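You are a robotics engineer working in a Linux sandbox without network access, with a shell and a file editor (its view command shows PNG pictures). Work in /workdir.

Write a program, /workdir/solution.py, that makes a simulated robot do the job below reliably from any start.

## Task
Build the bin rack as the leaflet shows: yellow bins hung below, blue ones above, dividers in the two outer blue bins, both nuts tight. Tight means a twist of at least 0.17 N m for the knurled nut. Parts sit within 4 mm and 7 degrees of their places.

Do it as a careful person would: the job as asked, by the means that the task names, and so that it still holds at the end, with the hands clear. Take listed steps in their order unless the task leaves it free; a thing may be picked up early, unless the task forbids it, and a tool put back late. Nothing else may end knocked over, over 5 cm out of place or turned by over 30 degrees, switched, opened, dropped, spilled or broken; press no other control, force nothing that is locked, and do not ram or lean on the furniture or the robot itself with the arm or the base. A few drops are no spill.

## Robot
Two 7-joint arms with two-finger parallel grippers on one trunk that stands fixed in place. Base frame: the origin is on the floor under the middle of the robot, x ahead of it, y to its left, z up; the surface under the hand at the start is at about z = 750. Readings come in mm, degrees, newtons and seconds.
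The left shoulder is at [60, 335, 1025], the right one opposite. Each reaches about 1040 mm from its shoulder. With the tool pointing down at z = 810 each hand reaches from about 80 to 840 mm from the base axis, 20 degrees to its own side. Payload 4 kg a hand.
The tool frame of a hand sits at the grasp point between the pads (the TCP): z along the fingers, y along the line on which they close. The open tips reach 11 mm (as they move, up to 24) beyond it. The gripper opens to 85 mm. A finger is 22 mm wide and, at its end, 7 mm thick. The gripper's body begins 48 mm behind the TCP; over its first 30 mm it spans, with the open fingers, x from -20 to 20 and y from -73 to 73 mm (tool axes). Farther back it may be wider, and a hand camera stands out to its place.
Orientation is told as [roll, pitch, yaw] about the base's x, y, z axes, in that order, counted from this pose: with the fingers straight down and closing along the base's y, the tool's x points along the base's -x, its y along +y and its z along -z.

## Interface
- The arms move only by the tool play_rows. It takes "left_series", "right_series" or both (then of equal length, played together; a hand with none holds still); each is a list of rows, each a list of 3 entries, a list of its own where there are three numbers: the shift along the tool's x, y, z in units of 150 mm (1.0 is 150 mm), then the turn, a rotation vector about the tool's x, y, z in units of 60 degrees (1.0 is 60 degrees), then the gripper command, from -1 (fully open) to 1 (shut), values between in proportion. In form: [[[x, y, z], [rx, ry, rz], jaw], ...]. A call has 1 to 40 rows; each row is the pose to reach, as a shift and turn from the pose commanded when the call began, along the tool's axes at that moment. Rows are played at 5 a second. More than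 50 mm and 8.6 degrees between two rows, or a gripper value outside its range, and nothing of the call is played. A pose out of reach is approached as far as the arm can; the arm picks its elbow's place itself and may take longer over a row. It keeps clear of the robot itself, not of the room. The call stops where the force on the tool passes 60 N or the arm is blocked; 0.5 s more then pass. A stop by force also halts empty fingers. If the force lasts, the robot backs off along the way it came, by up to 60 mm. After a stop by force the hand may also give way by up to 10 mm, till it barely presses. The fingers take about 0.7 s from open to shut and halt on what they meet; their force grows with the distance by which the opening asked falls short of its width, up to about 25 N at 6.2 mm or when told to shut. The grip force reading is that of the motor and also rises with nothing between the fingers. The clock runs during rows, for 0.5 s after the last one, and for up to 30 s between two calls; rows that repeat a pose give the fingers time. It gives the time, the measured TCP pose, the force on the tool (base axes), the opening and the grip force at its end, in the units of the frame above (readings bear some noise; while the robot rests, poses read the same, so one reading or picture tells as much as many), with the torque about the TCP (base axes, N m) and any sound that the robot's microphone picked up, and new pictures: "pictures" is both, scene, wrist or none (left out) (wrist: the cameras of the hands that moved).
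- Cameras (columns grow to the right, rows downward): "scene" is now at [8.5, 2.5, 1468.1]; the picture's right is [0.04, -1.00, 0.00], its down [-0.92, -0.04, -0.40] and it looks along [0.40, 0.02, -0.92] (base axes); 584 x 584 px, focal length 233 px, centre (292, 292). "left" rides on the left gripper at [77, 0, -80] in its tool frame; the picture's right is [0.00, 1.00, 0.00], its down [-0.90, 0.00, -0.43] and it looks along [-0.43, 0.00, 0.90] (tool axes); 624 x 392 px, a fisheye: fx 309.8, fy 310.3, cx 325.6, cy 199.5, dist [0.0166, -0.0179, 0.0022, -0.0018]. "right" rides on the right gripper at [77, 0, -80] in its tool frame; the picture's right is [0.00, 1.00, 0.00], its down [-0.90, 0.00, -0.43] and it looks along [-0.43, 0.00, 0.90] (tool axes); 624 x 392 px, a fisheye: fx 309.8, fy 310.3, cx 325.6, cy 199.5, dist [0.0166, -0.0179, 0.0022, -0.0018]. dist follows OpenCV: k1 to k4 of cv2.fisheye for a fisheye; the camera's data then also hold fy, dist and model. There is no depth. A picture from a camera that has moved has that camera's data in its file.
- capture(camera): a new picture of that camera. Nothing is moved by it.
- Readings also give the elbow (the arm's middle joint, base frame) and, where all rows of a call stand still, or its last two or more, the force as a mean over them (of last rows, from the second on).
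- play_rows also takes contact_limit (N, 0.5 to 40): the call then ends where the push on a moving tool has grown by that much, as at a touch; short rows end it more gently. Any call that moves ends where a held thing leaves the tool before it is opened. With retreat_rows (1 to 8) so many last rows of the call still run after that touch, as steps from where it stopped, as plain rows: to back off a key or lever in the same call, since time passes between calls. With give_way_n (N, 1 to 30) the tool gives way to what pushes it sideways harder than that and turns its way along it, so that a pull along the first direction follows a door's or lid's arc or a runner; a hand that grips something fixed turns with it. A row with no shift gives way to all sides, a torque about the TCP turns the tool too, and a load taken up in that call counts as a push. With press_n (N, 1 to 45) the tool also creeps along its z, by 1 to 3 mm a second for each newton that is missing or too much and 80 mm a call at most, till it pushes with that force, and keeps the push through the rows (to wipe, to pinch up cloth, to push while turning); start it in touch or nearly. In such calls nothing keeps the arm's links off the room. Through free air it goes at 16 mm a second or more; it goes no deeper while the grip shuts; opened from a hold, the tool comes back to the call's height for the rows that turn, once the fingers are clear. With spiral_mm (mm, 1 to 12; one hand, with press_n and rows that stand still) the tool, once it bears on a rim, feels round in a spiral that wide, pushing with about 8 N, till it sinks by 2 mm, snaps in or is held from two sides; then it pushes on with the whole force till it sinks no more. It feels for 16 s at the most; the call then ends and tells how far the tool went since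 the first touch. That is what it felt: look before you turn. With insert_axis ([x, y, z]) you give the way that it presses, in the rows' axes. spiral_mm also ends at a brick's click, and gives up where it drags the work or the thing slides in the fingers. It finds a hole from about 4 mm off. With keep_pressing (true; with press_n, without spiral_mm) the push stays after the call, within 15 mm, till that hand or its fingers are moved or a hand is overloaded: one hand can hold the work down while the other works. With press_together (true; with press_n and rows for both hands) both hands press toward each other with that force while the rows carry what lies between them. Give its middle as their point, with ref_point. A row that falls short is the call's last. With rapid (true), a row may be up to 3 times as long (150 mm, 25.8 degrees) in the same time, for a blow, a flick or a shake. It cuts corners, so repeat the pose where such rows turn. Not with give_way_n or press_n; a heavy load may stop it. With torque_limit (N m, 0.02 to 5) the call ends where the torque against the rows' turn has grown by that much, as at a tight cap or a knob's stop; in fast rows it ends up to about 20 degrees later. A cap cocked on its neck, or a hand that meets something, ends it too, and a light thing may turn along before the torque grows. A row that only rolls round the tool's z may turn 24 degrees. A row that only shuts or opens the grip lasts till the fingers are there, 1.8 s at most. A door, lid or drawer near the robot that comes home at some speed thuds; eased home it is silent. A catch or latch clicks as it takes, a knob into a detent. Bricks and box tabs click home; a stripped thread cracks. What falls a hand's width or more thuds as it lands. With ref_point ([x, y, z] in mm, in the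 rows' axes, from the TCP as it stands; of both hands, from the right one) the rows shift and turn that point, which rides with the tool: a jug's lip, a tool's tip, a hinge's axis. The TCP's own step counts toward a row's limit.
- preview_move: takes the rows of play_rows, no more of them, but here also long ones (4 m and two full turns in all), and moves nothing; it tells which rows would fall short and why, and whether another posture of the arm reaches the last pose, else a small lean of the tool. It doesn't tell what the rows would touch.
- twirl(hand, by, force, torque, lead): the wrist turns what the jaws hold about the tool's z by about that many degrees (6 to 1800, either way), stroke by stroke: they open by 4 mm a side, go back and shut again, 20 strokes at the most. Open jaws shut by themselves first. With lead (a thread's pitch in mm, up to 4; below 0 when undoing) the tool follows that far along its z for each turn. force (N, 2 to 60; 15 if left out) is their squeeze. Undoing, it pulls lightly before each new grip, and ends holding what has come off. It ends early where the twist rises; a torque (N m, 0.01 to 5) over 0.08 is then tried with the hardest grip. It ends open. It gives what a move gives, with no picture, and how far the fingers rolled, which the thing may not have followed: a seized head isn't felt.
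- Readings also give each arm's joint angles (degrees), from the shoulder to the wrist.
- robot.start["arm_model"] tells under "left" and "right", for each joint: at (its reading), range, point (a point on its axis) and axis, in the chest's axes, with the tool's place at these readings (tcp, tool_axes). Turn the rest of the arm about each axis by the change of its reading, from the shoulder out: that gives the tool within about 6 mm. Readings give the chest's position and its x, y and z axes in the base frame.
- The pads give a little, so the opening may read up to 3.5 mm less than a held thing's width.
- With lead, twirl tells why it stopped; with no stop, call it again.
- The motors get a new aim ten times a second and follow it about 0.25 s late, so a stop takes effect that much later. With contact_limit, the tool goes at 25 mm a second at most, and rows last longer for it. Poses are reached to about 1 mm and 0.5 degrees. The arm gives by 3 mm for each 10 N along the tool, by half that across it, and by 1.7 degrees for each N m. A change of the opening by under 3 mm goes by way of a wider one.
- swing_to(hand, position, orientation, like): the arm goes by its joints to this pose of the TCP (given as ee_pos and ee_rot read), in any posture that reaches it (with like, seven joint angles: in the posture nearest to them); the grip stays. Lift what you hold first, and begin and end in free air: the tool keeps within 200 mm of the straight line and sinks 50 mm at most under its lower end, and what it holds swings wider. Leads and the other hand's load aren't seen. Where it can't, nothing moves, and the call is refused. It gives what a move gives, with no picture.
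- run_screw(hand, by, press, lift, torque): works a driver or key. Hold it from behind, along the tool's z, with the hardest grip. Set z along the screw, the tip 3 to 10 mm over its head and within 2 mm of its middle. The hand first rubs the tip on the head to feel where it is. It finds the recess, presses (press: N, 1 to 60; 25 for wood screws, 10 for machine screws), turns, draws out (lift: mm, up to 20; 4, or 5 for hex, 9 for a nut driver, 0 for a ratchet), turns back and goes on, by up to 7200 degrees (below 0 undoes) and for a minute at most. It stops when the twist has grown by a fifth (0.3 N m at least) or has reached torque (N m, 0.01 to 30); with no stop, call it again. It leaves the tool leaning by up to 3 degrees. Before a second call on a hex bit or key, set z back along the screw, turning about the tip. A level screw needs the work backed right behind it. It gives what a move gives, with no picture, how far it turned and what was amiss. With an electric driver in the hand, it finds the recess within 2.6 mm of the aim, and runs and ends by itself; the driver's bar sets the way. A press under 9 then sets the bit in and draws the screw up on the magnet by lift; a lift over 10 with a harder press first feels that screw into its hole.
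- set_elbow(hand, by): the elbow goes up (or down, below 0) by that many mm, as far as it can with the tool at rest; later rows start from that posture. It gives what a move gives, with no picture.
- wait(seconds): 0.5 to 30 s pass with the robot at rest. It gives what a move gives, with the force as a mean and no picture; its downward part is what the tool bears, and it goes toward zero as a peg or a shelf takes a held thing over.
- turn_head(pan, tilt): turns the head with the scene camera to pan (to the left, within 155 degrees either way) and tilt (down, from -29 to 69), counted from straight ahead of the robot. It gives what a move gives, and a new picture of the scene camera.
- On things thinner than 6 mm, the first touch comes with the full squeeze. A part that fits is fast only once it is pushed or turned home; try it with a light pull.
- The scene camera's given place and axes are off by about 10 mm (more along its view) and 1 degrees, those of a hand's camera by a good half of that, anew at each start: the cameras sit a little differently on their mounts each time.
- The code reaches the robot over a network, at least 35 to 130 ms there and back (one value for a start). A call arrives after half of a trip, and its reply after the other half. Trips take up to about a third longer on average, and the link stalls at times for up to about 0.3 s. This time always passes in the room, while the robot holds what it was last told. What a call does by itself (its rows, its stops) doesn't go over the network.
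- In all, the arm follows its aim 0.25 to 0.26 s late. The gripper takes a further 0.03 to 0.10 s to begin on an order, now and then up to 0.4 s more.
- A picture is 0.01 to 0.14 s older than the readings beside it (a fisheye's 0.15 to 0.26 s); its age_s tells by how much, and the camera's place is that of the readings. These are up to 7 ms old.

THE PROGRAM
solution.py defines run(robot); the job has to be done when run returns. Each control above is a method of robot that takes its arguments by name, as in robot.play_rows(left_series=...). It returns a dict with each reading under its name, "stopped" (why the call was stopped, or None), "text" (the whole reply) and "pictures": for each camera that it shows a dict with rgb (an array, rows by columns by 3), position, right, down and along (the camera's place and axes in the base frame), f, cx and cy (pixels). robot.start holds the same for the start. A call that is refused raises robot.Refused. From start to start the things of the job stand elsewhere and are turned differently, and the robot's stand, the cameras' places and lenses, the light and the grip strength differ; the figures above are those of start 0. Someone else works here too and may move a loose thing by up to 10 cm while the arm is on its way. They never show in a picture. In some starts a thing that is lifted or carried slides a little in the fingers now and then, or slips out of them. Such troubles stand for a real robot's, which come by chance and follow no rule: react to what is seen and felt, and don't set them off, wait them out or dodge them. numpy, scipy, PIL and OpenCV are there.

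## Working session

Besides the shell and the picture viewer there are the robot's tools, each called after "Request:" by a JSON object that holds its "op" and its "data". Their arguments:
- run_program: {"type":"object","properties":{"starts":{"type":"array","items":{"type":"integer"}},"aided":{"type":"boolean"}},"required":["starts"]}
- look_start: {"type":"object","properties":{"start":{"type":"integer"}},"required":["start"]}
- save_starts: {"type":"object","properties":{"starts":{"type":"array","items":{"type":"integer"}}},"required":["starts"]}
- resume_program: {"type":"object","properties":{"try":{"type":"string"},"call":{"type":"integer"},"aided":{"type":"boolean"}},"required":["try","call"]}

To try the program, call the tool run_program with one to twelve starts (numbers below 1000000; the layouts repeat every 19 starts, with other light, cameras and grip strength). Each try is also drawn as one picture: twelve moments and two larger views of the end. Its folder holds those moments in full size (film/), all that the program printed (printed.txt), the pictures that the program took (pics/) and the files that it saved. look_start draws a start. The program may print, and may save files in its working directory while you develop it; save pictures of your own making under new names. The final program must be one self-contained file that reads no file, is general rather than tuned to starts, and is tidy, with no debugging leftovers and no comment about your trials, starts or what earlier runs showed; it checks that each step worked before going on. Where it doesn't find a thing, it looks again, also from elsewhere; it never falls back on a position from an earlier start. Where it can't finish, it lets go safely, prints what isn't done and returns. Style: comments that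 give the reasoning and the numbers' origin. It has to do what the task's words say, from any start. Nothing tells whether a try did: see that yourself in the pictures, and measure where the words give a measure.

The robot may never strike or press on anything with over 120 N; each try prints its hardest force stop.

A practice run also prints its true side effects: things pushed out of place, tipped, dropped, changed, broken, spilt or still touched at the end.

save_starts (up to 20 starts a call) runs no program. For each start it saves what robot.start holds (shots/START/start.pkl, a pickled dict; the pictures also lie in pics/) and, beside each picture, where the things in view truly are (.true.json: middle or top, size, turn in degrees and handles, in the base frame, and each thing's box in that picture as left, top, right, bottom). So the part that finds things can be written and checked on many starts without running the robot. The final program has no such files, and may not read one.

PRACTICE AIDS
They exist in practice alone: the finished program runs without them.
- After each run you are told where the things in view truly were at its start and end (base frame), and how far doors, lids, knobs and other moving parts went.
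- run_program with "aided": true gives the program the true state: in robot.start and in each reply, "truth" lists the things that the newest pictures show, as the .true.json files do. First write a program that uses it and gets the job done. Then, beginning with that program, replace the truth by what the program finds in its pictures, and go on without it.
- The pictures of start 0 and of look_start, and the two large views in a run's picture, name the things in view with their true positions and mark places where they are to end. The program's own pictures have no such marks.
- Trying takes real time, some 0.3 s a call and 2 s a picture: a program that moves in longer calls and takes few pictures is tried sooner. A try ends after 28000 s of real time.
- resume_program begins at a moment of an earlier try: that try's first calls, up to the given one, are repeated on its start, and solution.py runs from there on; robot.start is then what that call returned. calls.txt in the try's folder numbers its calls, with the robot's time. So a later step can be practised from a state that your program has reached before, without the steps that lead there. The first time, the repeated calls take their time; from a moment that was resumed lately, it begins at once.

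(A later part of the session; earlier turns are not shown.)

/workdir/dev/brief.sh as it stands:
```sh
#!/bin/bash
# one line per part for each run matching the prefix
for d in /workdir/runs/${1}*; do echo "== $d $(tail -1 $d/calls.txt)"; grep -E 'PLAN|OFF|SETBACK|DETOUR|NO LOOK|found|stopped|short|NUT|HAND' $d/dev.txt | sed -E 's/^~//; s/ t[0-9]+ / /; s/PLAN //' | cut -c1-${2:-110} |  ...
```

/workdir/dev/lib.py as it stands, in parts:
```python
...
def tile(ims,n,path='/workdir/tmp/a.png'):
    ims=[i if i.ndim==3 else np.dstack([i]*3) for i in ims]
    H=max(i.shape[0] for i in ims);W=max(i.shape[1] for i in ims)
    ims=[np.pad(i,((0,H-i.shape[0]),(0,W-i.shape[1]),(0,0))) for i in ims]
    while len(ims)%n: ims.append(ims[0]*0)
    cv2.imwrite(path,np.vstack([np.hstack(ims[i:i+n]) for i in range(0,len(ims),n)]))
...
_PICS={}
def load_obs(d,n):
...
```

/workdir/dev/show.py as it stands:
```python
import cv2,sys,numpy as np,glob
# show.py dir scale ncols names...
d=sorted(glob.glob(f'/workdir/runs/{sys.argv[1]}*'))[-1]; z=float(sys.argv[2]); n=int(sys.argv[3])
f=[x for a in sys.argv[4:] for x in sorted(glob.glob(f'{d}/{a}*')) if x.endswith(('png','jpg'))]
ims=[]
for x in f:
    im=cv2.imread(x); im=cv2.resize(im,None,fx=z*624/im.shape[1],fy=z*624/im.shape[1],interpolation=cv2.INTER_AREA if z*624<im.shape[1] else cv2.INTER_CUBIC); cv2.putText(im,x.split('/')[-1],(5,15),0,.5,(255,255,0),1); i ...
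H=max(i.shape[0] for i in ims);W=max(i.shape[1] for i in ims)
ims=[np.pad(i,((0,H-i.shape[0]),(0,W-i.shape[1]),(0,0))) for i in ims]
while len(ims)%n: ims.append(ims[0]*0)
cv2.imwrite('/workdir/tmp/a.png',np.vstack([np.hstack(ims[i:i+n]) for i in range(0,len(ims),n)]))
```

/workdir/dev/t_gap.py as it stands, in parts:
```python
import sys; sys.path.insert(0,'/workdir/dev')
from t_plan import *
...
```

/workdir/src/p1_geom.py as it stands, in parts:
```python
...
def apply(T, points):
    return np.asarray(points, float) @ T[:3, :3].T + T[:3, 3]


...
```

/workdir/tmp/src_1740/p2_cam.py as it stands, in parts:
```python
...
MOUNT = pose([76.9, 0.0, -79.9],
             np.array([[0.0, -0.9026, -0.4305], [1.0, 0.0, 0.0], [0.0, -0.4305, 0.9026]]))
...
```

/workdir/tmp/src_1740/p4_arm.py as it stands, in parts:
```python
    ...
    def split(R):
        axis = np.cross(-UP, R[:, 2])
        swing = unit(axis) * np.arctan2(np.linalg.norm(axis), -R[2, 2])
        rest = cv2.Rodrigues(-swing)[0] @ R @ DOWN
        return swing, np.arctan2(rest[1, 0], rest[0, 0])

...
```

```bash
cd /workdir; for s in 30 37 28 32; do dev/brief.sh 033_start$s 120; done; ls -la --time-style=full-iso runs/ | tail -9
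```

```text
== /workdir/runs/033_start30 892 2406.2 s play_rows
#10 rail [659 -344 777] R3/0=0.0 => OFF 0.74 [0.16 0.23 -0.7 0.76 0.34 -0.09]
#65 yellow bin [524 284 776] L10/0=0.0 => OFF 0.79 [1.01 1.04 -0.49 0.8 0.19 0.25]
#95 yellow bin [649 117 776] L10/0=1.1
#101 DETOUR left => OFF 0.77 [0.31 0.73 -1.24 1.91 0.22 -0.59]
#126 yellow bin [646 193 776] L10/15=1.4
#133 DETOUR left
#136 SETBACK no free way
#136 yellow bin [420 489 1061] L10/15=0.6 => OFF 0.72 [-0.11 0.7 -2.04 2. -0.12 -0.22]
#158 yellow bin [758 198 776] L3/0->STATION[533 -200 750]=3.6
#175 yellow bin [532 -200 768] R10/30=1.9 => OFF 0.74 [-0.03 1.32 -0.96 2.87 0.9 -0.05]
#205 sleeve [555 -390 773] R20/30=2.7 => OFF 0.71 [-0.3 0.94 0.56 2.3 1.2 0. ]
#248 sleeve [708 -476 765] R20/30=2.7 => OFF 0.75 [0.56 0.22 -0.5 1.51 -1.33 0. ]
#289 rail [739 -425 777] R3/0=0.0 => OFF 0.82 [-0.28 0.25 0.19 0.81 0.01 -0.06]
#336 blue bin [667 288 776] L10/0=0.0 => OFF 0.69 [-0. 0.18 -0.72 2.13 0.23 -0.38]
#367 blue bin [534 188 776] L10/0=0.0 => OFF 0.60 [0.15 0.52 -0.88 2.39 -0.07 -0.08]
#395 blue bin [537 112 776] R10/0=0.4 => OFF 0.53 [0.71 1.3 -1.51 3.13 -0.09 0.03]
#427 blue bin [755 274 776] L54/0->STATION[526 -200 750]=1.3
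#445 blue bin [526 -199 769] R10/15=0.9
#449 SETBACK the blue bin is not where it was => OFF 0.05 [0.06 -0.78 -0.75 0.29 -0.27 0.08]
#461 found blue bin [587.2 -196.9 749. ] d [0. 0. 0. 0. 0. 0.] 0.65 seen 1329 o100
#461 blue bin [587 -197 768] R10/15=1.1 => OFF 0.65 [0.09 0.86 -1.82 2.75 0.05 -0.06]
#488 divider [743 121 781] L3/30=3.0 => OFF 0.73 [0.59 -0.13 2. 1.02 0.37 0.41]
#526 divider [788 123 780] L22/20=4.5 => OFF 0.78 [0.01 0.11 0.92 1.33 0.17 -0.16]
#565 sign [643 -556 773] R3/0=0.5 => OFF 0.68 [-0.26 -0.55 -0.08 0.88 -0.13 0.25]
#614 nut [652 -222 759] R24/0=0.4 => OFF 0.79 [-0.31 -0.04 1.64 -0.12 0.09 -0. ]
#640 NUT nut [478.3 -50.9 902.9] d [-0.71 0.56 0.6 0. 0. 0. ] 0.66 seen 43 o146
#644 NUT nut [477.6 -50.7 900.3] d [-1.31 0.86 0.53 0. 0. 0. ] 0.66 seen 45 o147
#648 NUT nut [477.7 -50.7 897.5] d [-1.23 0.89 0.34 0. 0. 0. ] 0.72 seen 45 o148
  #650 twirl {'hand': 'right', 'by': 900, 'force': 15, 'torque': 0.26, 'lead': 1.25} | fingers rolled: 366.0 / strokes: 
#652 NUT nut [477.7 -50.4 896.5] d [-1.16 1.15 0.26 0. 0. 0. ] 0.74 seen 45 o149
  #654 twirl {'hand': 'right', 'by': 900, 'force': 15, 'torque': 0.26, 'lead': 1.25} | fingers rolled: 17.0 / strokes: 2
#655 NUT nut [477.6 -50.1 896.7] d [-1.14 1.49 0.23 0. 0. 0. ] 0.79 seen 44 o150
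#656 NUT END True 3.38
#656 nut [760 -207 758] R16/165>L24/25=8.1
#662 HANDOVER right [520. 0. 1020.] [0. 0.97 -0.26] => OFF 0.58 [-1.05 -0.08 0.58 0.05 -0.16 0. ]
#695 NUT nut [768.2 21.6 903.1] d [-0.82 0.63 0.24 0. 0. 0. ] 0.77 seen 44 o161
#698 NUT nut [768.4 20.9 902.4] d [-0.8 -0.07 0.34 0. 0. 0. ] 0.82 seen 46 o162
#701 NUT nut [768.3 21.5 901.6] d [-0.79 0.51 0.2 0. 0. 0. ] 0.81 seen 46 o163
  #703 twirl {'hand': 'left', 'by': 300, 'force': 15, 'torque': 0.26, 'lead': 1.25} | fingers rolled: 184.0 / strokes: 4
#705 NUT nut [769.2 21.7 901. ] d [0.13 0.55 0.03 0. 0. 0. ] 0.20 seen 46 o164
#705 SETBACK the nut does not show on its stud => OFF 0.72 [-1.75 -0.15 -1.27 0.65 0.05 0. ]
#722 NUT nut [773.3 21.4 902.2] d [-0.45 1.36 -0.17 0. 0. 0. ] 0.79 seen 44 o168
  #724 twirl {'hand': 'left', 'by': 300, 'force': 15, 'torque': 0.26, 'lead': 1.25} | fingers rolled: 166.0 / strokes: 2
#726 NUT nut [776.5 19.3 901.2] d [2.28 -1.35 -0.37 0. 0. 0. ] 0.75 seen 46 o169
  #728 twirl {'hand': 'left', 'by': 300, 'force': 15, 'torque': 0.26, 'lead': 1.25} | fingers rolled: 189.0 / strokes: 2
#730 NUT nut [773. 19.9 900.6] d [-1.01 -0.05 0.01 0. 0. 0. ] 0.24 seen 46 o170
#730 SETBACK the nut does not show on its stud => OFF 0.66 [-0.83 0.01 -0.21 0.16 0.48 0. ]
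#761 NUT nut [780.2 16. 899.9] d [-0.62 -0.31 0.38 0. 0. 0. ] 0.76 seen 44 o184
  #763 twirl {'hand': 'left', 'by': 300, 'force': 15, 'torque': 0.26, 'lead': 1.25} | fingers rolled: 176.0 / strokes: 2
#765 NUT nut [781.2 16.3 899.3] d [0.49 -0.16 0.03 0. 0. 0. ] 0.20 seen 46 o185
#765 SETBACK the nut does not show on its stud => OFF 0.72 [-1.23 -0.41 -1.41 0.04 0.22 0. ]
#780 NUT nut [783.8 15.5 899.9] d [-0.41 0.67 0.03 0. 0. 0. ] 0.81 seen 44 o189
  #782 twirl {'hand': 'left', 'by': 300, 'force': 15, 'torque': 0.26, 'lead': 1.25} | fingers rolled: 175.0 / strokes: 2
#784 NUT nut [784.7 15.4 899.2] d [0.46 0.4 -0.14 0. 0. 0. ] 0.14 seen 46 o190
#784 SETBACK the nut does not show on its stud => OFF 0.72 [-0.63 0.12 -0.76 0.88 -0.19 0. ]
#799 NUT nut [788.3 12.8 899.7] d [-0.42 -0.3 0.32 0. 0. 0. ] 0.75 seen 44 o194
  #801 twirl {'hand': 'left', 'by': 300, 'force': 15, 'torque': 0.26, 'lead': 1.25} | fingers rolled: 0.0 / strokes: 0 /
#803 NUT nut [789.3 14.3 900. ] d [0.73 1.11 0.33 0. 0. 0. ] 0.21 seen 46 o195
#803 SETBACK the nut does not show on its stud => OFF 0.70 [-1.01 -0.41 -1.53 0.3 0.09 -0. ]
#820 NUT nut [793. 11.4 899.7] d [-0.34 0.67 0.01 0. 0. 0. ] 0.73 seen 44 o199
  #822 twirl {'hand': 'left', 'by': 300, 'force': 15, 'torque': 0.26, 'lead': 1.25} | fingers rolled: 31.0 / strokes: 1 
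#824 NUT nut [794.3 9.3 899.8] d [0.8 -1.62 0.27 0. 0. 0. ] 0.79 seen 46 o200
  #826 twirl {'hand': 'left', 'by': 300, 'force': 15, 'torque': 0.26, 'lead': 1.25} | fingers rolled: 126.0 / strokes: 2
#828 NUT nut [793.5 11.3 899.4] d [0.23 0.46 -0.03 0. 0. 0. ] 0.18 seen 46 o201
#828 SETBACK the nut does not show on its stud => OFF 0.75 [-1.02 -0.75 -2.15 -0.58 0.48 0. ]
#843 NUT nut [797.3 8.7 899.6] d [-0.36 -0.21 -0. 0. 0. 0. ] 0.78 seen 44 o205
  #845 twirl {'hand': 'left', 'by': 300, 'force': 15, 'torque': 0.26, 'lead': 1.25} | fingers rolled: 0.0 / strokes: 0 /
#847 NUT nut [798.1 8.7 899.7] d [0.47 -0.29 0.03 0. 0. 0. ] 0.22 seen 46 o206
#847 SETBACK the nut does not show on its stud => OFF 0.65 [-0.35 -0.29 -1.78 0.36 -0.02 -0. ]
#862 NUT nut [800.4 7. 899.1] d [-0.38 -0.04 0.13 0. 0. 0. ] 0.82 seen 44 o210
  #864 twirl {'hand': 'left', 'by': 300, 'force': 15, 'torque': 0.26, 'lead': 1.25} | fingers rolled: 0.0 / strokes: 0 /
#866 NUT nut [802.3 7.1 899.5] d [1.55 -0.05 0.36 0. 0. 0. ] 0.30 seen 46 o211
#866 SETBACK the nut does not show on its stud => OFF 0.71 [-0.46 -0.24 -2.23 0.11 -0. 0. ]
#883 NUT nut [803.4 5.8 899.3] d [-0.42 0.69 0.01 0. 0. 0. ] 0.80 seen 44 o215
  #885 twirl {'hand': 'left', 'by': 300, 'force': 15, 'torque': 0.26, 'lead': 1.25} | fingers rolled: 0.0 / strokes: 0 /
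#887 NUT nut [805.2 4.9 899.4] d [1.35 -0.28 0.11 0. 0. 0. ] 0.29 seen 46 o216
#887 SETBACK the nut does not show on its stud
Setback: the nut does not show on its stud.
Not done: tightening a nut.
== /workdir/runs/033_start37 590 1463.9 s play_rows
#10 rail [544 -352 778] R3/15=1.3 => OFF 0.69 [0.39 0.1 -0.78 -0.46 -0.01 0.16]
#66 yellow bin [426 446 768] L10/0=0.1 => OFF 0.73 [-0.26 0.66 -1.58 0.68 0.66 -0.45]
#99 yellow bin [541 280 777] L10/0=0.5 => OFF 0.57 [0.77 -0.24 -2.92 1.3 -0.04 0.29]
#127 SETBACK the yellow bin does not sit in its place => OFF 0.00 [-0.57 -0.4 -0.46 -0.54 1.3 -0.18]
 => OFF 0.67 [0.84 1.11 -0.29 2.78 0.12 0. ]
#139 yellow bin [653 281 777] L10/15=0.8
#149 DETOUR left
#152 SETBACK no free way
#152 yellow bin [421 489 1060] L10/16=0.7
#152 DETOUR left
#152 SETBACK no free way
#152 yellow bin [421 489 1060] L10/16=0.7
#152 DETOUR left
#152 SETBACK no free way
#152 yellow bin [421 489 1060] L10/16->STATION[451 -44 750]=0.4
#175 yellow bin [452 -45 769] L10/0=1.0 => OFF 0.72 [-0.03 1.05 -1.47 2.4 0.19 -0.13]
#204 yellow bin [541 204 776] L10/0=1.1
#210 DETOUR left
#212 SETBACK no free way
#212 yellow bin [376 546 1054] L10/0=1.1
#212 DETOUR left
#212 SETBACK no free way
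#212 yellow bin [376 546 1054] L10/0=1.1
#212 DETOUR left
#212 SETBACK no free way
#212 yellow bin [376 546 1054] L10/0->STATION[448 -44 750]=0.5
#236 yellow bin [447 -42 769] L10/15=0.8
#240 SETBACK the yellow bin is not where it was => OFF 0.00 [-2.7 -0.58 -1.93 -1.06 4.44 -0.32]
#254 found yellow bin [512.8 -113.2 750.3] d [0. 0. 0. 0. 0. 0.] 0.83 seen 1079 o062
#254 yellow bin [512 -113 769] R10/15=1.3 => OFF 0.76 [-1. -0.11 -0.92 2.62 -0.03 -0.72]
#285 sleeve [415 -388 775] R20/30=2.3 => OFF 0.73 [-0.5 0.09 0.6 -0.02 -0.18 0. ]
#327 sleeve [652 -119 766] R20/30=2.3 => OFF 0.66 [0.05 -0.11 0.74 0.03 -0. 0. ]
#373 rail [603 -305 778] R3/15=0.4
#379 DETOUR right => OFF 0.76 [-0.04 0.58 0.57 0.25 0.03 0.04]
#422 blue bin [429 280 776] L10/0=0.0 => OFF 0.57 [0.69 0.54 -1.2 1.75 0.11 -0.23]
#453 blue bin [429 204 775] L10/0=0.0 => OFF 0.59 [-0.78 0.77 -1.01 1.82 0.07 -0.32]
#483 blue bin [652 357 776] L10/0=0.0 => OFF 0.55 [0.74 1.36 -1.07 2.96 0.03 -0.14]
#510 blue bin [540 356 776] L10/0=0.0
#516 DETOUR left
#518 SETBACK no free way
#518 blue bin [377 547 1061] L10/1=0.0
#518 DETOUR left
#518 SETBACK no free way
#518 blue bin [377 547 1061] L10/1=0.0
#518 DETOUR left
#518 SETBACK no free way
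#518 blue bin [377 547 1061] L10/1->STATION[449 -44 750]=0.0
#542 blue bin [450 -43 768] L10/0=0.5
#548 DETOUR left
#551 SETBACK no free way
#551 blue bin [377 545 1053] L10/0=0.5
#551 DETOUR left
#551 SETBACK no free way
#551 blue bin [377 545 1053] L10/0=0.5
#551 DETOUR left
#551 SETBACK no free way
#551 blue bin [377 545 1053] L10/0->STATION[449 -44 750]=0.5
#575 blue bin [449 -43 768] L10/15=0.6
#582 DETOUR left
#584 SETBACK no free way
#584 blue bin [421 491 1057] L10/16=0.7
#584 DETOUR left
#584 SETBACK no free way
#584 blue bin [421 491 1057] L10/16=0.7
#584 DETOUR left
#584 SETBACK no free way
Setback: no free way.
Not done: placing a blue bin; placing a divider; placing a divider; placing a sign; placing a nut; placing a nut; tightening a nut; tightening a nut.
== /workdir/runs/033_start28 702 1906.0 s play_rows
#10 rail [593 -252 777] R3/0=0.5 => OFF 0.64 [0.5 0.83 0.14 0.27 0.19 -0.02]
#64 yellow bin [574 351 776] L10/0=0.0 => OFF 0.76 [0.35 0.42 -1.68 0.56 0.29 0.42]
#98 yellow bin [461 353 776] L10/0=0.0 => OFF 0.54 [-0.43 0.82 -2.73 2.71 0.31 -0.18]
#129 yellow bin [460 277 776] L10/0=1.1 => OFF 0.79 [0.04 0.78 -2.01 2.92 0.2 -0.23]
#156 yellow bin [351 431 775] L10/15=1.5 => OFF 0.77 [-0.4 0.94 -2.37 2.91 -0.04 -0.18]
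#185 sleeve [362 -21 765] R20/30=2.3 => OFF 0.76 [-1.13 -0.28 -1.2 0.05 0.82 0. ]
#232 sleeve [324 -219 773] R20/30=2.3 => OFF 0.74 [-1.15 -0.16 -1.79 0.88 0.45 0. ]
#282 rail [457 -293 777] R3/0=0.1 => OFF 0.71 [-1.02 -0.12 -1.63 0.53 0.35 0.03]
#326 blue bin [575 427 776] L10/0=0.0 => OFF 0.72 [0.46 0.16 -2.31 1.5 -0.22 0.33]
#360 blue bin [347 279 774] R10/0=0.0 => OFF 0.56 [-0.75 0.41 -2.01 2.26 -0.04 -0.09]
#390 blue bin [463 429 775] L10/0=0.0 => OFF 0.78 [0.91 1.02 -1.37 2.72 -0.06 0.57]
#420 blue bin [349 355 775] R10/15=0.6 => OFF 0.62 [0.37 0.94 -1.69 2.47 -0.07 -0.18]
#449 divider [555 275 781] L3/0=0.8 => OFF 0.73 [0.49 -1.24 1.74 -0.25 -0.04 0.5 ]
#489 divider [600 275 781] L3/0=0.8
#501 NO LOOKOUT => OFF 0.76 [-0.91 -0.98 1.25 -0.45 0.22 0.39]
#519 sign [422 -384 778] R3/15=0.8 => OFF 0.60 [-0.64 -1.54 -1.09 -2.05 0.07 -0.08]
#571 nut [492 -193 765] L24/0=0.4 => OFF 0.81 [-0.03 0.2 -0.52 -0.09 -0.44 0. ]
#601 NUT nut [542.6 191.9 903.9] d [-0.64 0.01 0.28 0. 0. 0. ] 0.73 seen 45 o123
#605 NUT nut [543.1 192.4 900.9] d [-1.21 0.49 0.17 0. 0. 0. ] 0.73 seen 44 o124
#609 NUT nut [542.7 192.4 897.9] d [-1.22 0.13 0.12 0. 0. 0. ] 0.78 seen 44 o125
  #611 twirl {'hand': 'left', 'by': 900, 'force': 15, 'torque': 0.26, 'lead': 1.25} | fingers rolled: 318.0 / strokes: 6
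#612 NUT nut [543.1 192.8 896.6] d [-1.6 0.48 -0.19 0. 0. 0. ] 0.72 seen 44 o126
  #614 twirl {'hand': 'left', 'by': 900, 'force': 15, 'torque': 0.26, 'lead': 1.25} | fingers rolled: 1.0 / strokes: 2 /
#615 NUT nut [543.1 192.7 896.7] d [-1.51 0.56 0.08 0. 0. 0. ] 0.75 seen 45 o127
#616 NUT END True 2.12
#616 nut [588 -202 765] R24/0=0.9
#624 SETBACK the fingers met something at the nut => OFF 0.00 [-0.15 -0.6 -0. -1.82 -0.42 -0. ]
#639 found nut [588.6 -203. 758.3] d [0. 0. 0. 0. 0. 0.] 0.84 seen 239 o134
#639 nut [588 -202 768] R24/0=0.8 => OFF 0.77 [-0.86 -1.22 -0.05 -0.64 -0.23 -0. ]
#670 NUT nut [557.4 -108.6 903.7] d [-1.38 -0.74 -0.11 0. 0. 0. ] 0.78 seen 44 o142
#674 NUT nut [557.6 -108.7 900.5] d [-1.26 -0.46 -0.08 0. 0. 0. ] 0.79 seen 46 o143
#678 NUT nut [557.3 -108.5 897.2] d [-1.47 -0.79 -0.1 0. 0. 0. ] 0.73 seen 46 o144
  #680 twirl {'hand': 'right', 'by': 900, 'force': 15, 'torque': 0.26, 'lead': 1.25} | fingers rolled: 390.0 / strokes: 
#681 NUT nut [557.7 -109. 895.9] d [-1.02 -0.46 -0.04 0. 0. 0. ] 0.78 seen 46 o145
  #683 twirl {'hand': 'right', 'by': 900, 'force': 15, 'torque': 0.26, 'lead': 1.25} | fingers rolled: 1.0 / strokes: 2 
#684 NUT nut [557.4 -108.7 895.9] d [-1.29 -0.65 0.06 0. 0. 0. ] 0.75 seen 46 o146
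#685 NUT END True 1.13
Setback: the fingers met something at the nut.
Not done: a divider is off its place.
== /workdir/runs/033_start32 737 1770.4 s play_rows
#10 rail [538 -328 778] R3/0=1.3 => OFF 0.70 [0.56 0.81 -0.18 0.64 0.07 -0.04]
#63 yellow bin [564 303 777] L10/0=0.5 => OFF 0.79 [-0.45 0.23 -1.56 1. 0.37 0.24]
#96 yellow bin [676 308 776] L10/15=0.6 => OFF 0.74 [-0.08 0.98 -1.67 2.61 0.05 0.23]
#124 yellow bin [413 417 775] L10/15=0.8
#126 SETBACK the yellow bin is not where it was => OFF 0.10 [3.27 -3.07 4.04 -1.01 -5.35 0.15]
 => OFF 0.00 [0. 0. 0. 0. 0. 0.]
#139 found yellow bin [423.7 478.8 749.5] d [0. 0. 0. 0. 0. 0.] 0.78 seen 1321 o031
#139 yellow bin [568 227 777] L10/15=1.2 => OFF 0.76 [-0.55 1.5 -1.82 2.83 0.07 -0.18]
#167 yellow bin [423 478 769] L10/15=0.8
#173 DETOUR left
#176 SETBACK no free way
#176 yellow bin [374 545 1061] L10/15=0.9
#176 DETOUR left
#176 SETBACK no free way
#176 yellow bin [374 545 1061] L10/15=0.9
#176 DETOUR left
#176 SETBACK no free way
#176 yellow bin [374 545 1061] L10/15->STATION[446 -8 750]=0.4
#200 yellow bin [446 -8 768] R10/15=0.8 => OFF 0.75 [-0.2 0.87 -1.12 2.6 -0.01 0.39]
#226 sleeve [384 -260 775] R20/30=2.3
  #234 play_rows {'pictures': 'wrist'} | heard: thud / stopped in row 16 (right hand): the held thing left the tool; the
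#234 SETBACK the sleeve slipped out of the fingers => OFF 0.00 [2.34 2.7 -0.92 0.38 -0.23 -0. ]
 => OFF 0.00 [-0.2 -0.96 -0.34 -0.81 0.21 0. ]
#247 found sleeve [416. -251.3 758.2] d [0. 0. 0. 0. 0. 0.] 0.71 seen 359 o066
#247 sleeve [416 -251 776] R20/30=2.3 => OFF 0.77 [-0.75 0.94 0.73 1.72 0.96 -0. ]
#293 sleeve [507 -18 766] L20/30=2.3 => OFF 0.64 [-1.91 -0.33 0.26 0.85 0.25 -0. ]
#338 rail [538 -376 778] R3/15=2.2 => OFF 0.77 [-0.05 -0.09 -1.33 0.04 0.15 -0.02]
#383 blue bin [452 297 776] L10/0=0.0 => OFF 0.71 [0.67 0.45 -0.42 1.4 0.41 0.14]
#413 blue bin [672 384 776] L10/15=0.4 => OFF 0.70 [0.34 -0.05 -0.73 1.68 0.65 -0.02]
#441 blue bin [560 379 776] L10/0=0.0 => OFF 0.72 [0.87 0.83 -1.01 2.84 0.15 0.11]
#468 blue bin [456 221 776] R10/0=0.5 => OFF 0.75 [1.1 1.44 -1.44 2.98 -0.08 0.37]
#498 divider [662 231 781] L3/0=0.8
#510 SETBACK the divider slipped out of the fingers => OFF 0.02 [-2.11 -1.08 2.81 0.59 2.58 -0.89]
 => OFF 0.00 [0. 0. 0. 0. 0. 0.]
#522 divider [707 234 781] L3/0=0.8 => OFF 0.81 [-0.74 -0.37 1.29 0.59 -0.38 0.01]
#558 divider [622 -48 864] R3/0=0.8
#563 SETBACK the divider is not where it was => OFF 0.03 [-0.76 0.48 -0.1 1.06 0.95 -0.15]
 => OFF 0.03 [-0.87 0.48 -0.07 1. 0.97 -0.13]
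#589 found divider [662.3 535.3 752.2] d [0. 0. 0. 0. 0. 0.] 0.57 seen 497 o162
#589 divider [661 535 775] L3/15=1.6
#597 SETBACK the grip on the divider reads 0.0 mm => OFF 0.00 [0. 0. 0. 0. 0. 0.]
#608 divider [663 232 781] L3/15=1.8
#610 SETBACK the divider is not where it was => OFF 0.02 [-0.62 1.37 -2.7 -1.33 0.2 -0.13]
#623 divider [625 -52 865] R3/0=1.4
#628 SETBACK the divider is not where it was => OFF 0.02 [-0.88 -0.23 0.59 -0.26 1.43 1.02]
 => OFF 0.02 [-0.68 -0.25 0.62 -0.31 1.12 1.06]
#653 found divider [662.3 535.6 752.5] d [0. 0. 0. 0. 0. 0.] 0.60 seen 478 o200
#653 divider [662 535 776] L3/15=1.6
#661 SETBACK the grip on the divider reads 0.0 mm => OFF 0.00 [0. 0. 0. 0. 0. 0.]
#674 found divider [663.9 496.8 747.5] d [0. 0. 0. 0. 0. 0.] 0.49 seen 455 o210
#674 divider [663 496 771] L3/15=1.6
#680 SETBACK the grip on the divider reads 0.1 mm => OFF 0.00 [0. 0. 0. 0. 0. 0.]
#694 found divider [674.5 552.4 751.5] d [0. 0. 0. 0. 0. 0.] 0.46 seen 525 o220
#694 divider [674 552 775] L3/15=1.9
#699 SETBACK the grip on the divider reads 0.0 mm => OFF 0.00 [0. 0. 0. 0. 0. 0.]
#710 divider [664 233 781] L3/15=2.8
#715 SETBACK the grip on the divider reads 0.0 mm => OFF 0.03 [-0.27 0.69 -1.9 -1.16 0.24 -0.07]
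#730 divider [622 -47 864] R3/0=0.9
#735 SETBACK the divider is not where it was
Setback: the divider is not where it was.
Not done: placing a divider; placing a sign; placing a nut; placing a nut; tightening a nut; tightening a nut.
drwxr-xr-x  4 agent agent 12288 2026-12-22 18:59:33.031342888 +0000 033_start19
drwxr-xr-x  4 agent agent 12288 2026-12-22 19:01:26.947338021 +0000 033_start23
drwxr-xr-x  4 agent agent 12288 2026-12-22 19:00:07.823341401 +0000 033_start25
drwxr-xr-x  4 agent agent 12288 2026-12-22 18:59:59.571341754 +0000 033_start28
drwxr-xr-x  4 agent agent 16384 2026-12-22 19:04:59.147328956 +0000 033_start29
drwxr-xr-x  4 agent agent 20480 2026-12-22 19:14:04.379305663 +0000 033_start30
drwxr-xr-x  4 agent agent 20480 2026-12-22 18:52:46.963360235 +0000 033_start32
drwxr-xr-x  4 agent agent 12288 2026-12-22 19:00:26.995340582 +0000 033_start33
drwxr-xr-x  4 agent agent 12288 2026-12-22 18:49:03.279369791 +0000 033_start37
```

```bash
cd /workdir; grep -n -E '^.?#(49[89]|50[0-9]|51[0-9]|52[0-2]) |  #5[01]' runs/033_start32/dev.txt | cut -c1-330 | head -30; sed -n 498,512p runs/033_start32/calls.txt; ls runs/033_start32/film runs/033_start32/pics | tail -3
```

```text
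478:#498 t1152 refit blue bin [629.2 -117.5 839. ] d [1.1 1.44 -1.44 2.98 -0.08 0.37] 0.76 seen 201 o117
479:#498 t1152 OFF 0.75 [1.1 1.44 -1.44 2.98 -0.08 0.37]
481:#498 t1152 PLAN divider [662 231 781] L3/0=0.8
482:#504 t1174 refit divider [662.8 232.3 757.9] d [-0.03 -0.11 -0.01 -0.02 0.01 0.04] 0.76 seen 68 o118
483:#505 t1177 refit divider [662.9 232.2 757.9] d [-0.08 -0.08 0.03 -0.12 0.01 -0.17] 0.70 seen 128 o119
484:~#506 t1180 down None e [0.3 0.4 0. 0. 0.1 0.1] F [0.4 -0.3 0.3] M [0.01 -0.05 0. ] w 17.4
485:#507 t1181 shut 2.60 2.80 e [0.2 0.3 -0.1 0. 0.1 0.1] F [-0.6 0.5 -0.3] M [0.02 -0.02 0.03] w 2.6
486:#510 t1193 SETBACK the divider slipped out of the fingers
488:#522 t1216 refit foot [657.5 -11.9 748.9] d [-0.21 1.33 -1.18 0. 0. 0.25] 0.62 seen 4419 o120
489:#522 t1216 refit foot [657.5 -11.9 748.9] d [0. 0. -0.01 0. 0. -0. ] 0.62 seen 4421 o121
490:#522 t1216 refit divider [610.8 88.2 844.2] d [-2.11 -1.08 2.81 0.59 2.58 -0.89] 0.17 seen 139 o122
491:#522 t1216 OFF 0.02 [-2.11 -1.08 2.81 0.59 2.58 -0.89]
492:#522 t1216 on rack divider [609.8 86.3 873.5] d [-0.5 -1.53 32.15 -5.76 -0.17 1.16] 0.05 seen 218 o123
493:#522 t1216 refit divider [629.1 -117.5 840.4] d [0. 0. 0. 0. 0. 0.] 0.00 seen 0 o124
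494:#522 t1216 OFF 0.00 [0. 0. 0. 0. 0. 0.]
495:#522 t1216 on rack divider [629.1 -117.5 842.4] d [0. 0.1 2. 0. 0. 0. ] 0.00 seen 0 o125
496:#522 t1216 refit divider [661.1 230.8 758. ] d [-0.26 -0.35 0.17 -0.05 0.05 -0.28] 0.14 seen 187 o126
497:#522 t1216 refit divider [606.9 88.3 841.2] d [-0.96 -0.07 -0.13 0.15 0.04 -0.45] 0.24 seen 183 o127
498:#522 t1216 refit divider [620.7 15. 839.7] d [1.23 -0.65 0.07 0.21 0.02 -0.14] 0.17 seen 90 o128
499:#522 t1216 refit divider [622.7 -47.7 840.8] d [-0.21 -0.17 -0.3 0.03 0.01 -0.23] 0.49 seen 40 o129
501:#522 t1216 PLAN divider [707 234 781] L3/0=0.8
498 1152.3 s play_rows
499 1153.9 s preview_move
500 1159.9 s play_rows
501 1163.8 s play_rows
502 1164.0 s preview_move
503 1169.8 s play_rows
504 1174.1 s play_rows
505 1176.7 s play_rows
506 1180.0 s play_rows
507 1181.4 s play_rows
508 1184.2 s play_rows
509 1184.5 s preview_move
510 1193.2 s play_rows
511 1193.3 s preview_move
512 1198.0 s play_rows
791_left.png
796_right.json
796_right.png
```

View /workdir/runs/033_start32/film.png

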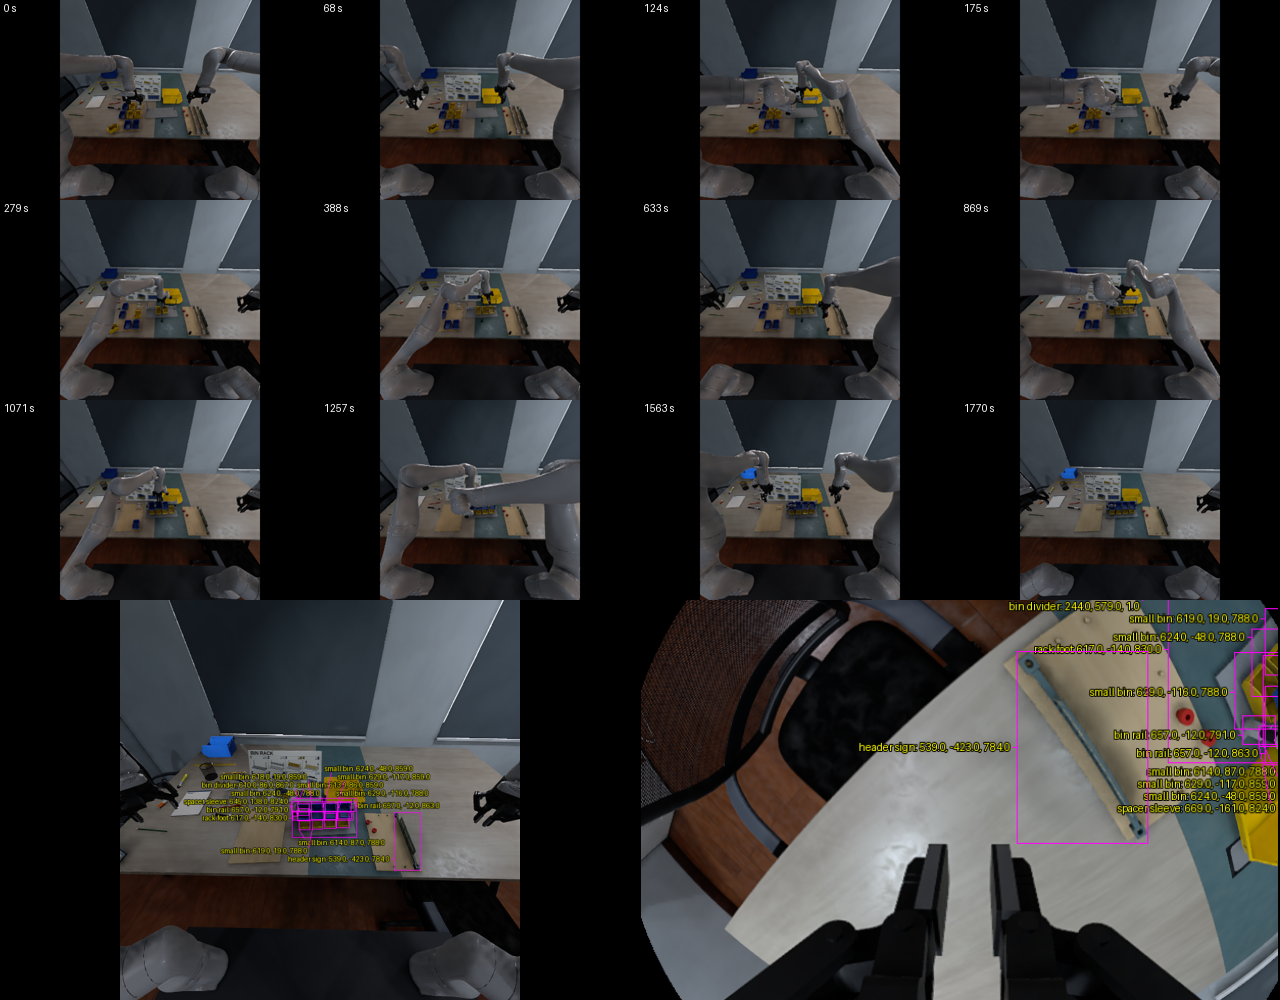

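```bash
cd /workdir; python - <<'E'
import sys; sys.path.insert(0,'/workdir/dev')
from lib import *
d='/workdir/runs/033_start32'
o=load_obs(d,'o119'); v=o['views'][-1]
import lib
fs=lib._PICS[d]; i=[k for k,(f,j) in enumerate(fs) if np.linalg.norm(apply(v.tool,MOUNT[:3,3])-j['position'])<0.06][0]
ims=[]
for f,j in fs[i:i+6]:
    print(f.split('/')[-1],j['position'],j.get('age_s')); im=cv2.imread(f+'.png'); cv2.putText(im,f.split('/')[-1],(5,15),0,.5,(255,255,0),1); ims.append(im)
tile(ims,3)
E
ls runs/033_start32 | grep -v -E '^(o|state)'; sed -n 510,524p runs/033_start32/calls.txt
```

```text
558_left [658.2, 310.4, 913.5] 0.198
561_left [660.4, 307.9, 936.7] 0.186
566_left [489.6, 125.6, 999.7] 0.192
568_left [519.7, 95.6, 999.7] 0.209
570_left [558.3, 102.8, 1000.0] 0.193
572_left [578.7, 140.4, 1000.1] 0.197
calls.txt
dev.txt
film
film.png
pics
printed.txt
solution.py
510 1193.2 s play_rows
511 1193.3 s preview_move
512 1198.0 s play_rows
513 1198.3 s preview_move
514 1201.7 s play_rows
515 1201.9 s preview_move
516 1204.9 s play_rows
517 1205.1 s preview_move
518 1208.2 s play_rows
519 1208.4 s preview_move
520 1211.4 s play_rows
521 1212.0 s preview_move
522 1215.5 s play_rows
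523 1219.0 s preview_move
524 1225.2 s play_rows
```

View /workdir/tmp/a.png

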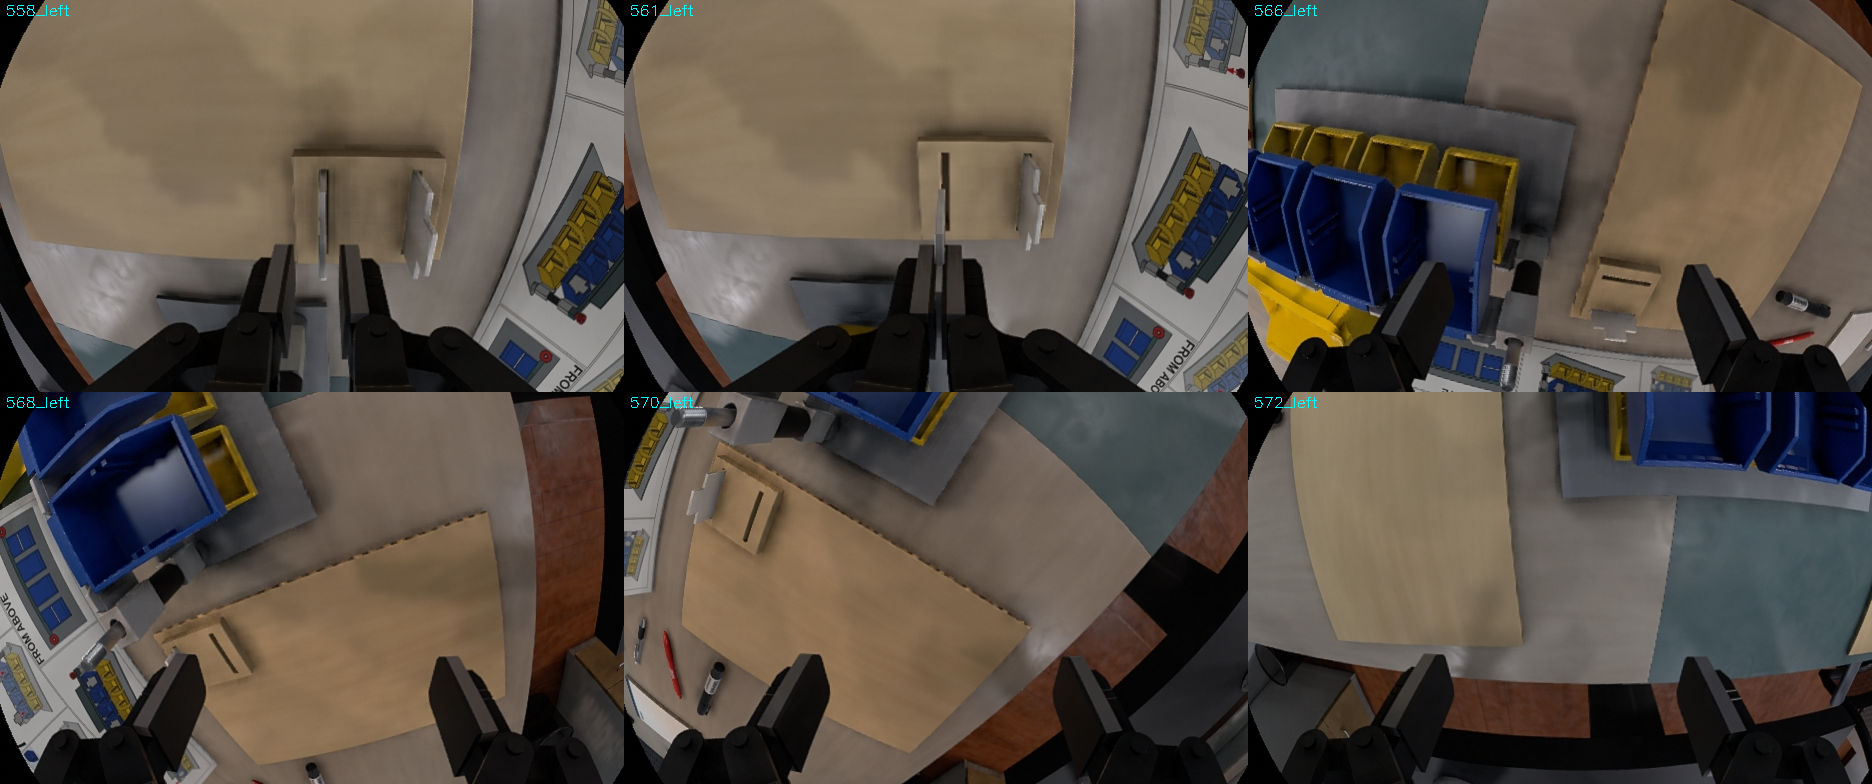

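```bash
cd /workdir; cat > solution.py <<'E'
def run(robot):
    print(robot.start['text'][:900])
    r = robot.capture(camera='left'); print([(t['name'], t['centre']) for t in r['truth'] if 'div' in t['name']] if isinstance(r['truth'], list) else r['truth'])
    r = robot.capture(camera='scene')
    r = robot.wait(seconds=1); print(r['text'][:700])
E
```

```text
(no output)
```

Request:
{"op": "resume_program", "data": {"try": "033_start32", "call": 510, "aided": true}}

```text
start 32: the program ran to its end; ended at 1195 s after 3 calls; force stops 0; side effects: rack divider0 on the floor; picture: runs/034_start32/film.png
truly, at the start (base frame, mm): rack foot middle [617.0, -14.0, 830.0], turned -86.0 degrees; bin rail middle [540.0, -327.0, 779.0], turned 0.0 degrees; small bin middle [413.0, 417.0, 777.0], turned 35.0 degrees; small bin middle [564.0, 303.0, 778.0], turned -87.0 degrees; small bin middle [568.0, 227.0, 778.0], turned -87.0 degrees; small bin middle [676.0, 309.0, 778.0], turned -87.0 degrees; spacer sleeve middle [509.0, -18.0, 768.0], turned -136.0 degrees; bin divider middle [663.0, 232.0, 782.0], turned -87.0 degrees; bin rail middle [539.0, -375.0, 779.0], turned 0.0 degrees; small bin middle [452.0, 297.0, 778.0], turned -87.0 degrees; small bin middle [456.0, 221.0, 778.0], turned -87.0 degrees; small bin middle [560.0, 379.0, 778.0], turned -87.0 degrees; small bin middle [672.0, 385.0, 778.0], turned -87.0 degrees; spacer sleeve middle [385.0, -259.0, 776.0], turned -60.0 degrees; bin divider middle [708.0, 234.0, 782.0], turned -87.0 degrees; header sign middle [539.0, -423.0, 784.0], turned 0.0 degrees
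truly, at the end (base frame, mm): rack foot middle [617.0, -14.0, 830.0], turned -86.0 degrees; bin rail middle [657.0, -12.0, 791.0], turned -86.0 degrees; small bin middle [614.0, 87.0, 788.0], turned -86.0 degrees; small bin middle [619.0, 19.0, 788.0], turned -86.0 degrees; small bin middle [629.0, -116.0, 788.0], turned -86.0 degrees; small bin middle [624.0, -48.0, 788.0], turned -86.0 degrees; spacer sleeve middle [646.0, 138.0, 824.0], turned 136.0 degrees; bin divider middle [244.0, 579.0, 1.0], turned 128.0 degrees; bin rail middle [657.0, -12.0, 863.0], turned -86.0 degrees; small bin middle [613.0, 86.0, 859.0], turned -86.0 degrees; small bin middle [629.0, -117.0, 859.0], turned -86.0 degrees; small bin middle [618.0, 19.0, 859.0], turned -86.0 degrees; small bin middle [624.0, -48.0, 859.0], turned -86.0 degrees; spacer sleeve middle [669.0, -161.0, 824.0], turned -115.0 degrees; bin divider middle [708.0, 234.0, 782.0], turned -87.0 degrees; header sign middle [539.0, -423.0, 784.0], turned 0.0 degrees
time_s: 1193.2
left_ee_pos: [532.5, 138.2, 940.3]
left_ee_rot: [-1.2, 0.6, 116.7]
left_force: [0.7, -0.2, 0.3]
left_moment: [0.0, -0.01, 0.01]
left_gripper_width: 0.0
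left_grip_force: 18.1
left_joint angles: [7.2, 33.9, -25.0, 83.2, 15.8, 65.1, 28.4]
left_elbow: [291.8, 308.7, 1374.3]
right_ee_pos: [401.5, -518.6, 1081.4]
right_ee_rot: [-0.2, 0.1, -39.8]
right_force: [-0.1, 0.2, 0.6]
right_moment: [-0.01, 0.01, 0.02]
right_gripper_width: 15.1
right_grip_force: 0.2
right_joint angles: [-32.1, 11.1, -3.9, 87.6, 0.9, 81.5, 168.3]
right_elbow: [125.6, -377.5, 1439.6]
left joints allow a turn about the tool's z of: [180.0, -260.0]
chest position: [-0.0, 0.0, 1024.8]
chest axes: [[1.0, 0.0, 0.0], [0.0, 1.0, 0.0], [0.0, 0.0, 1.0]]
head pan, tilt: [1.4, 43.4]
heard: thud
[('bin divider', [368.0, 370.0, 796.0]), ('bin divider', [708.0, 234.0, 782.0])]
time_s: 1195.1
left_ee_pos: [532.5, 138.1, 940.3]
left_ee_rot: [-1.1, 0.6, 116.8]
left_force: [-0.6, -0.5, 0.2]
left_mean force: [-0.08, -0.14, -0.08]
left_moment: [0.01, 0.02, -0.01]
left_gripper_width: 0.0
left_grip_force: 33.5
left_joint angles: [7.2, 34.0, -25.0, 83.2, 15.7, 65.1, 28.4]
left_elbow: [291.8, 308.7, 1374.3]
right_ee_pos: [401.4, -518.6, 1081.4]
right_ee_rot: [-0.2, 0.1, -39.8]
right_force: [-1.3, 0.2, 0.4]
right_mean force: [0.02, 0.13, 0.02]
right_moment: [0.01, 0.0, -0.04]
right_gripper_width: 15.1
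right_grip_force: 0.0
right_joint angles: [-32.1, 11.1, -3.9, 87.6, 0.9, 81.5, 168.3]
right_elbow: [125.6, -377.5, 1439.6]
chest position: [-0.0, 0.0, 1024.8]
chest axes: [[1.0
```

```bash
cd /workdir; cp tmp/solution_033.py solution.py; grep -E 'twirl|STANCE' runs/033_start30/dev.txt | sed -E "s/\{.*\} \|//" | cut -c1-330 | sed -n 6,22p; grep -E 'twirl' runs/033_start19/dev.txt | sed -E "s/\{.*\} \|//" | cut -c1-330| head -5; grep review runs/033_start28/dev.txt | cut -c1-100; python dev/show.py 033_start30 0.75 3 o161 o163 o164 o169 o170 o195
```

```text
#693 t1739 STANCE left [0.25 -0.11 -0.96] [0.4 0.91 -0. ]
  #697 twirl  fingers rolled: 300.0 / strokes: 3
  #700 twirl  fingers rolled: 300.0 / strokes: 3
  #703 twirl  fingers rolled: 184.0 / strokes: 4 / stopped: the grip shut on nothing
#720 t1875 STANCE left [0.28 -0.12 -0.95] [0.4 0.91 -0. ]
  #724 twirl  fingers rolled: 166.0 / strokes: 2 / stopped: the grip shut on nothing
  #728 twirl  fingers rolled: 189.0 / strokes: 2 / stopped: the grip shut on nothing
#756 t2019 STANCE left [0.28 -0.12 -0.95] [0.4 0.91 -0. ]
  #763 twirl  fingers rolled: 176.0 / strokes: 2 / stopped: the grip shut on nothing
#778 t2097 STANCE left [0.28 -0.12 -0.95] [0.4 0.91 -0. ]
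  #782 twirl  fingers rolled: 175.0 / strokes: 2 / stopped: the grip shut on nothing
#797 t2160 STANCE left [0.31 -0.14 -0.94] [0.4 0.91 -0. ]
  #801 twirl  fingers rolled: 0.0 / strokes: 0 / stopped: the grip shut on nothing
#818 t2206 STANCE left [0.31 -0.14 -0.94] [0.4 0.91 -0. ]
  #822 twirl  fingers rolled: 31.0 / strokes: 1 / stopped: the grip shut on nothing
  #826 twirl  fingers rolled: 126.0 / strokes: 2 / stopped: the grip shut on nothing
#841 t2293 STANCE left [0.34 -0.15 -0.93] [0.4 0.91 -0. ]
  #613 twirl  fingers rolled: 900.0 / strokes: 6
  #617 twirl  fingers rolled: 900.0 / strokes: 6
  #621 twirl  fingers rolled: 364.0 / strokes: 5 / stopped: the twist at the wrist rose to the torque asked for
  #624 twirl  fingers rolled: 2.0 / strokes: 2 / stopped: the twist at the wrist rose to the torque asked for
  #667 twirl  fingers rolled: 900.0 / strokes: 6
#699 t1894 review rail 0.73 126.61 1.21 0.38
#699 t1894 review yellow bin 0.78 437.45 0.50 0.95
#699 t1894 review yellow bin 0.76 664.41 0.29 0.37
#699 t1894 review yellow bin 0.81 712.78 0.70 0.47
#699 t1894 review yellow bin 0.77 500.88 1.09 1.52
#699 t1894 review sleeve 0.96 18.60 1.03 0.33
#699 t1894 review sleeve 0.95 20.60 1.75 0.09
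#699 t1894 review rail 0.72 250.66 0.78 0.30
#699 t1894 review blue bin 0.65 861.30 0.28 0.80
#699 t1894 review blue bin 0.68 1267.49 0.34 1.21
#699 t1894 review blue bin 0.71 1256.03 0.56 1.03
#699 t1894 review blue bin 0.74 576.31 0.27 0.91
#699 t1894 review divider 0.77 269.90 4.68 1.36
#699 t1894 review divider 0.84 142.58 2.92 1.45
#699 t1894 review sign 0.72 1513.33 0.59 0.13
#699 t1894 review nut 0.78 134.37 1.58 0.37
#699 t1894 review nut 0.87 104.67 1.93 0.36
```

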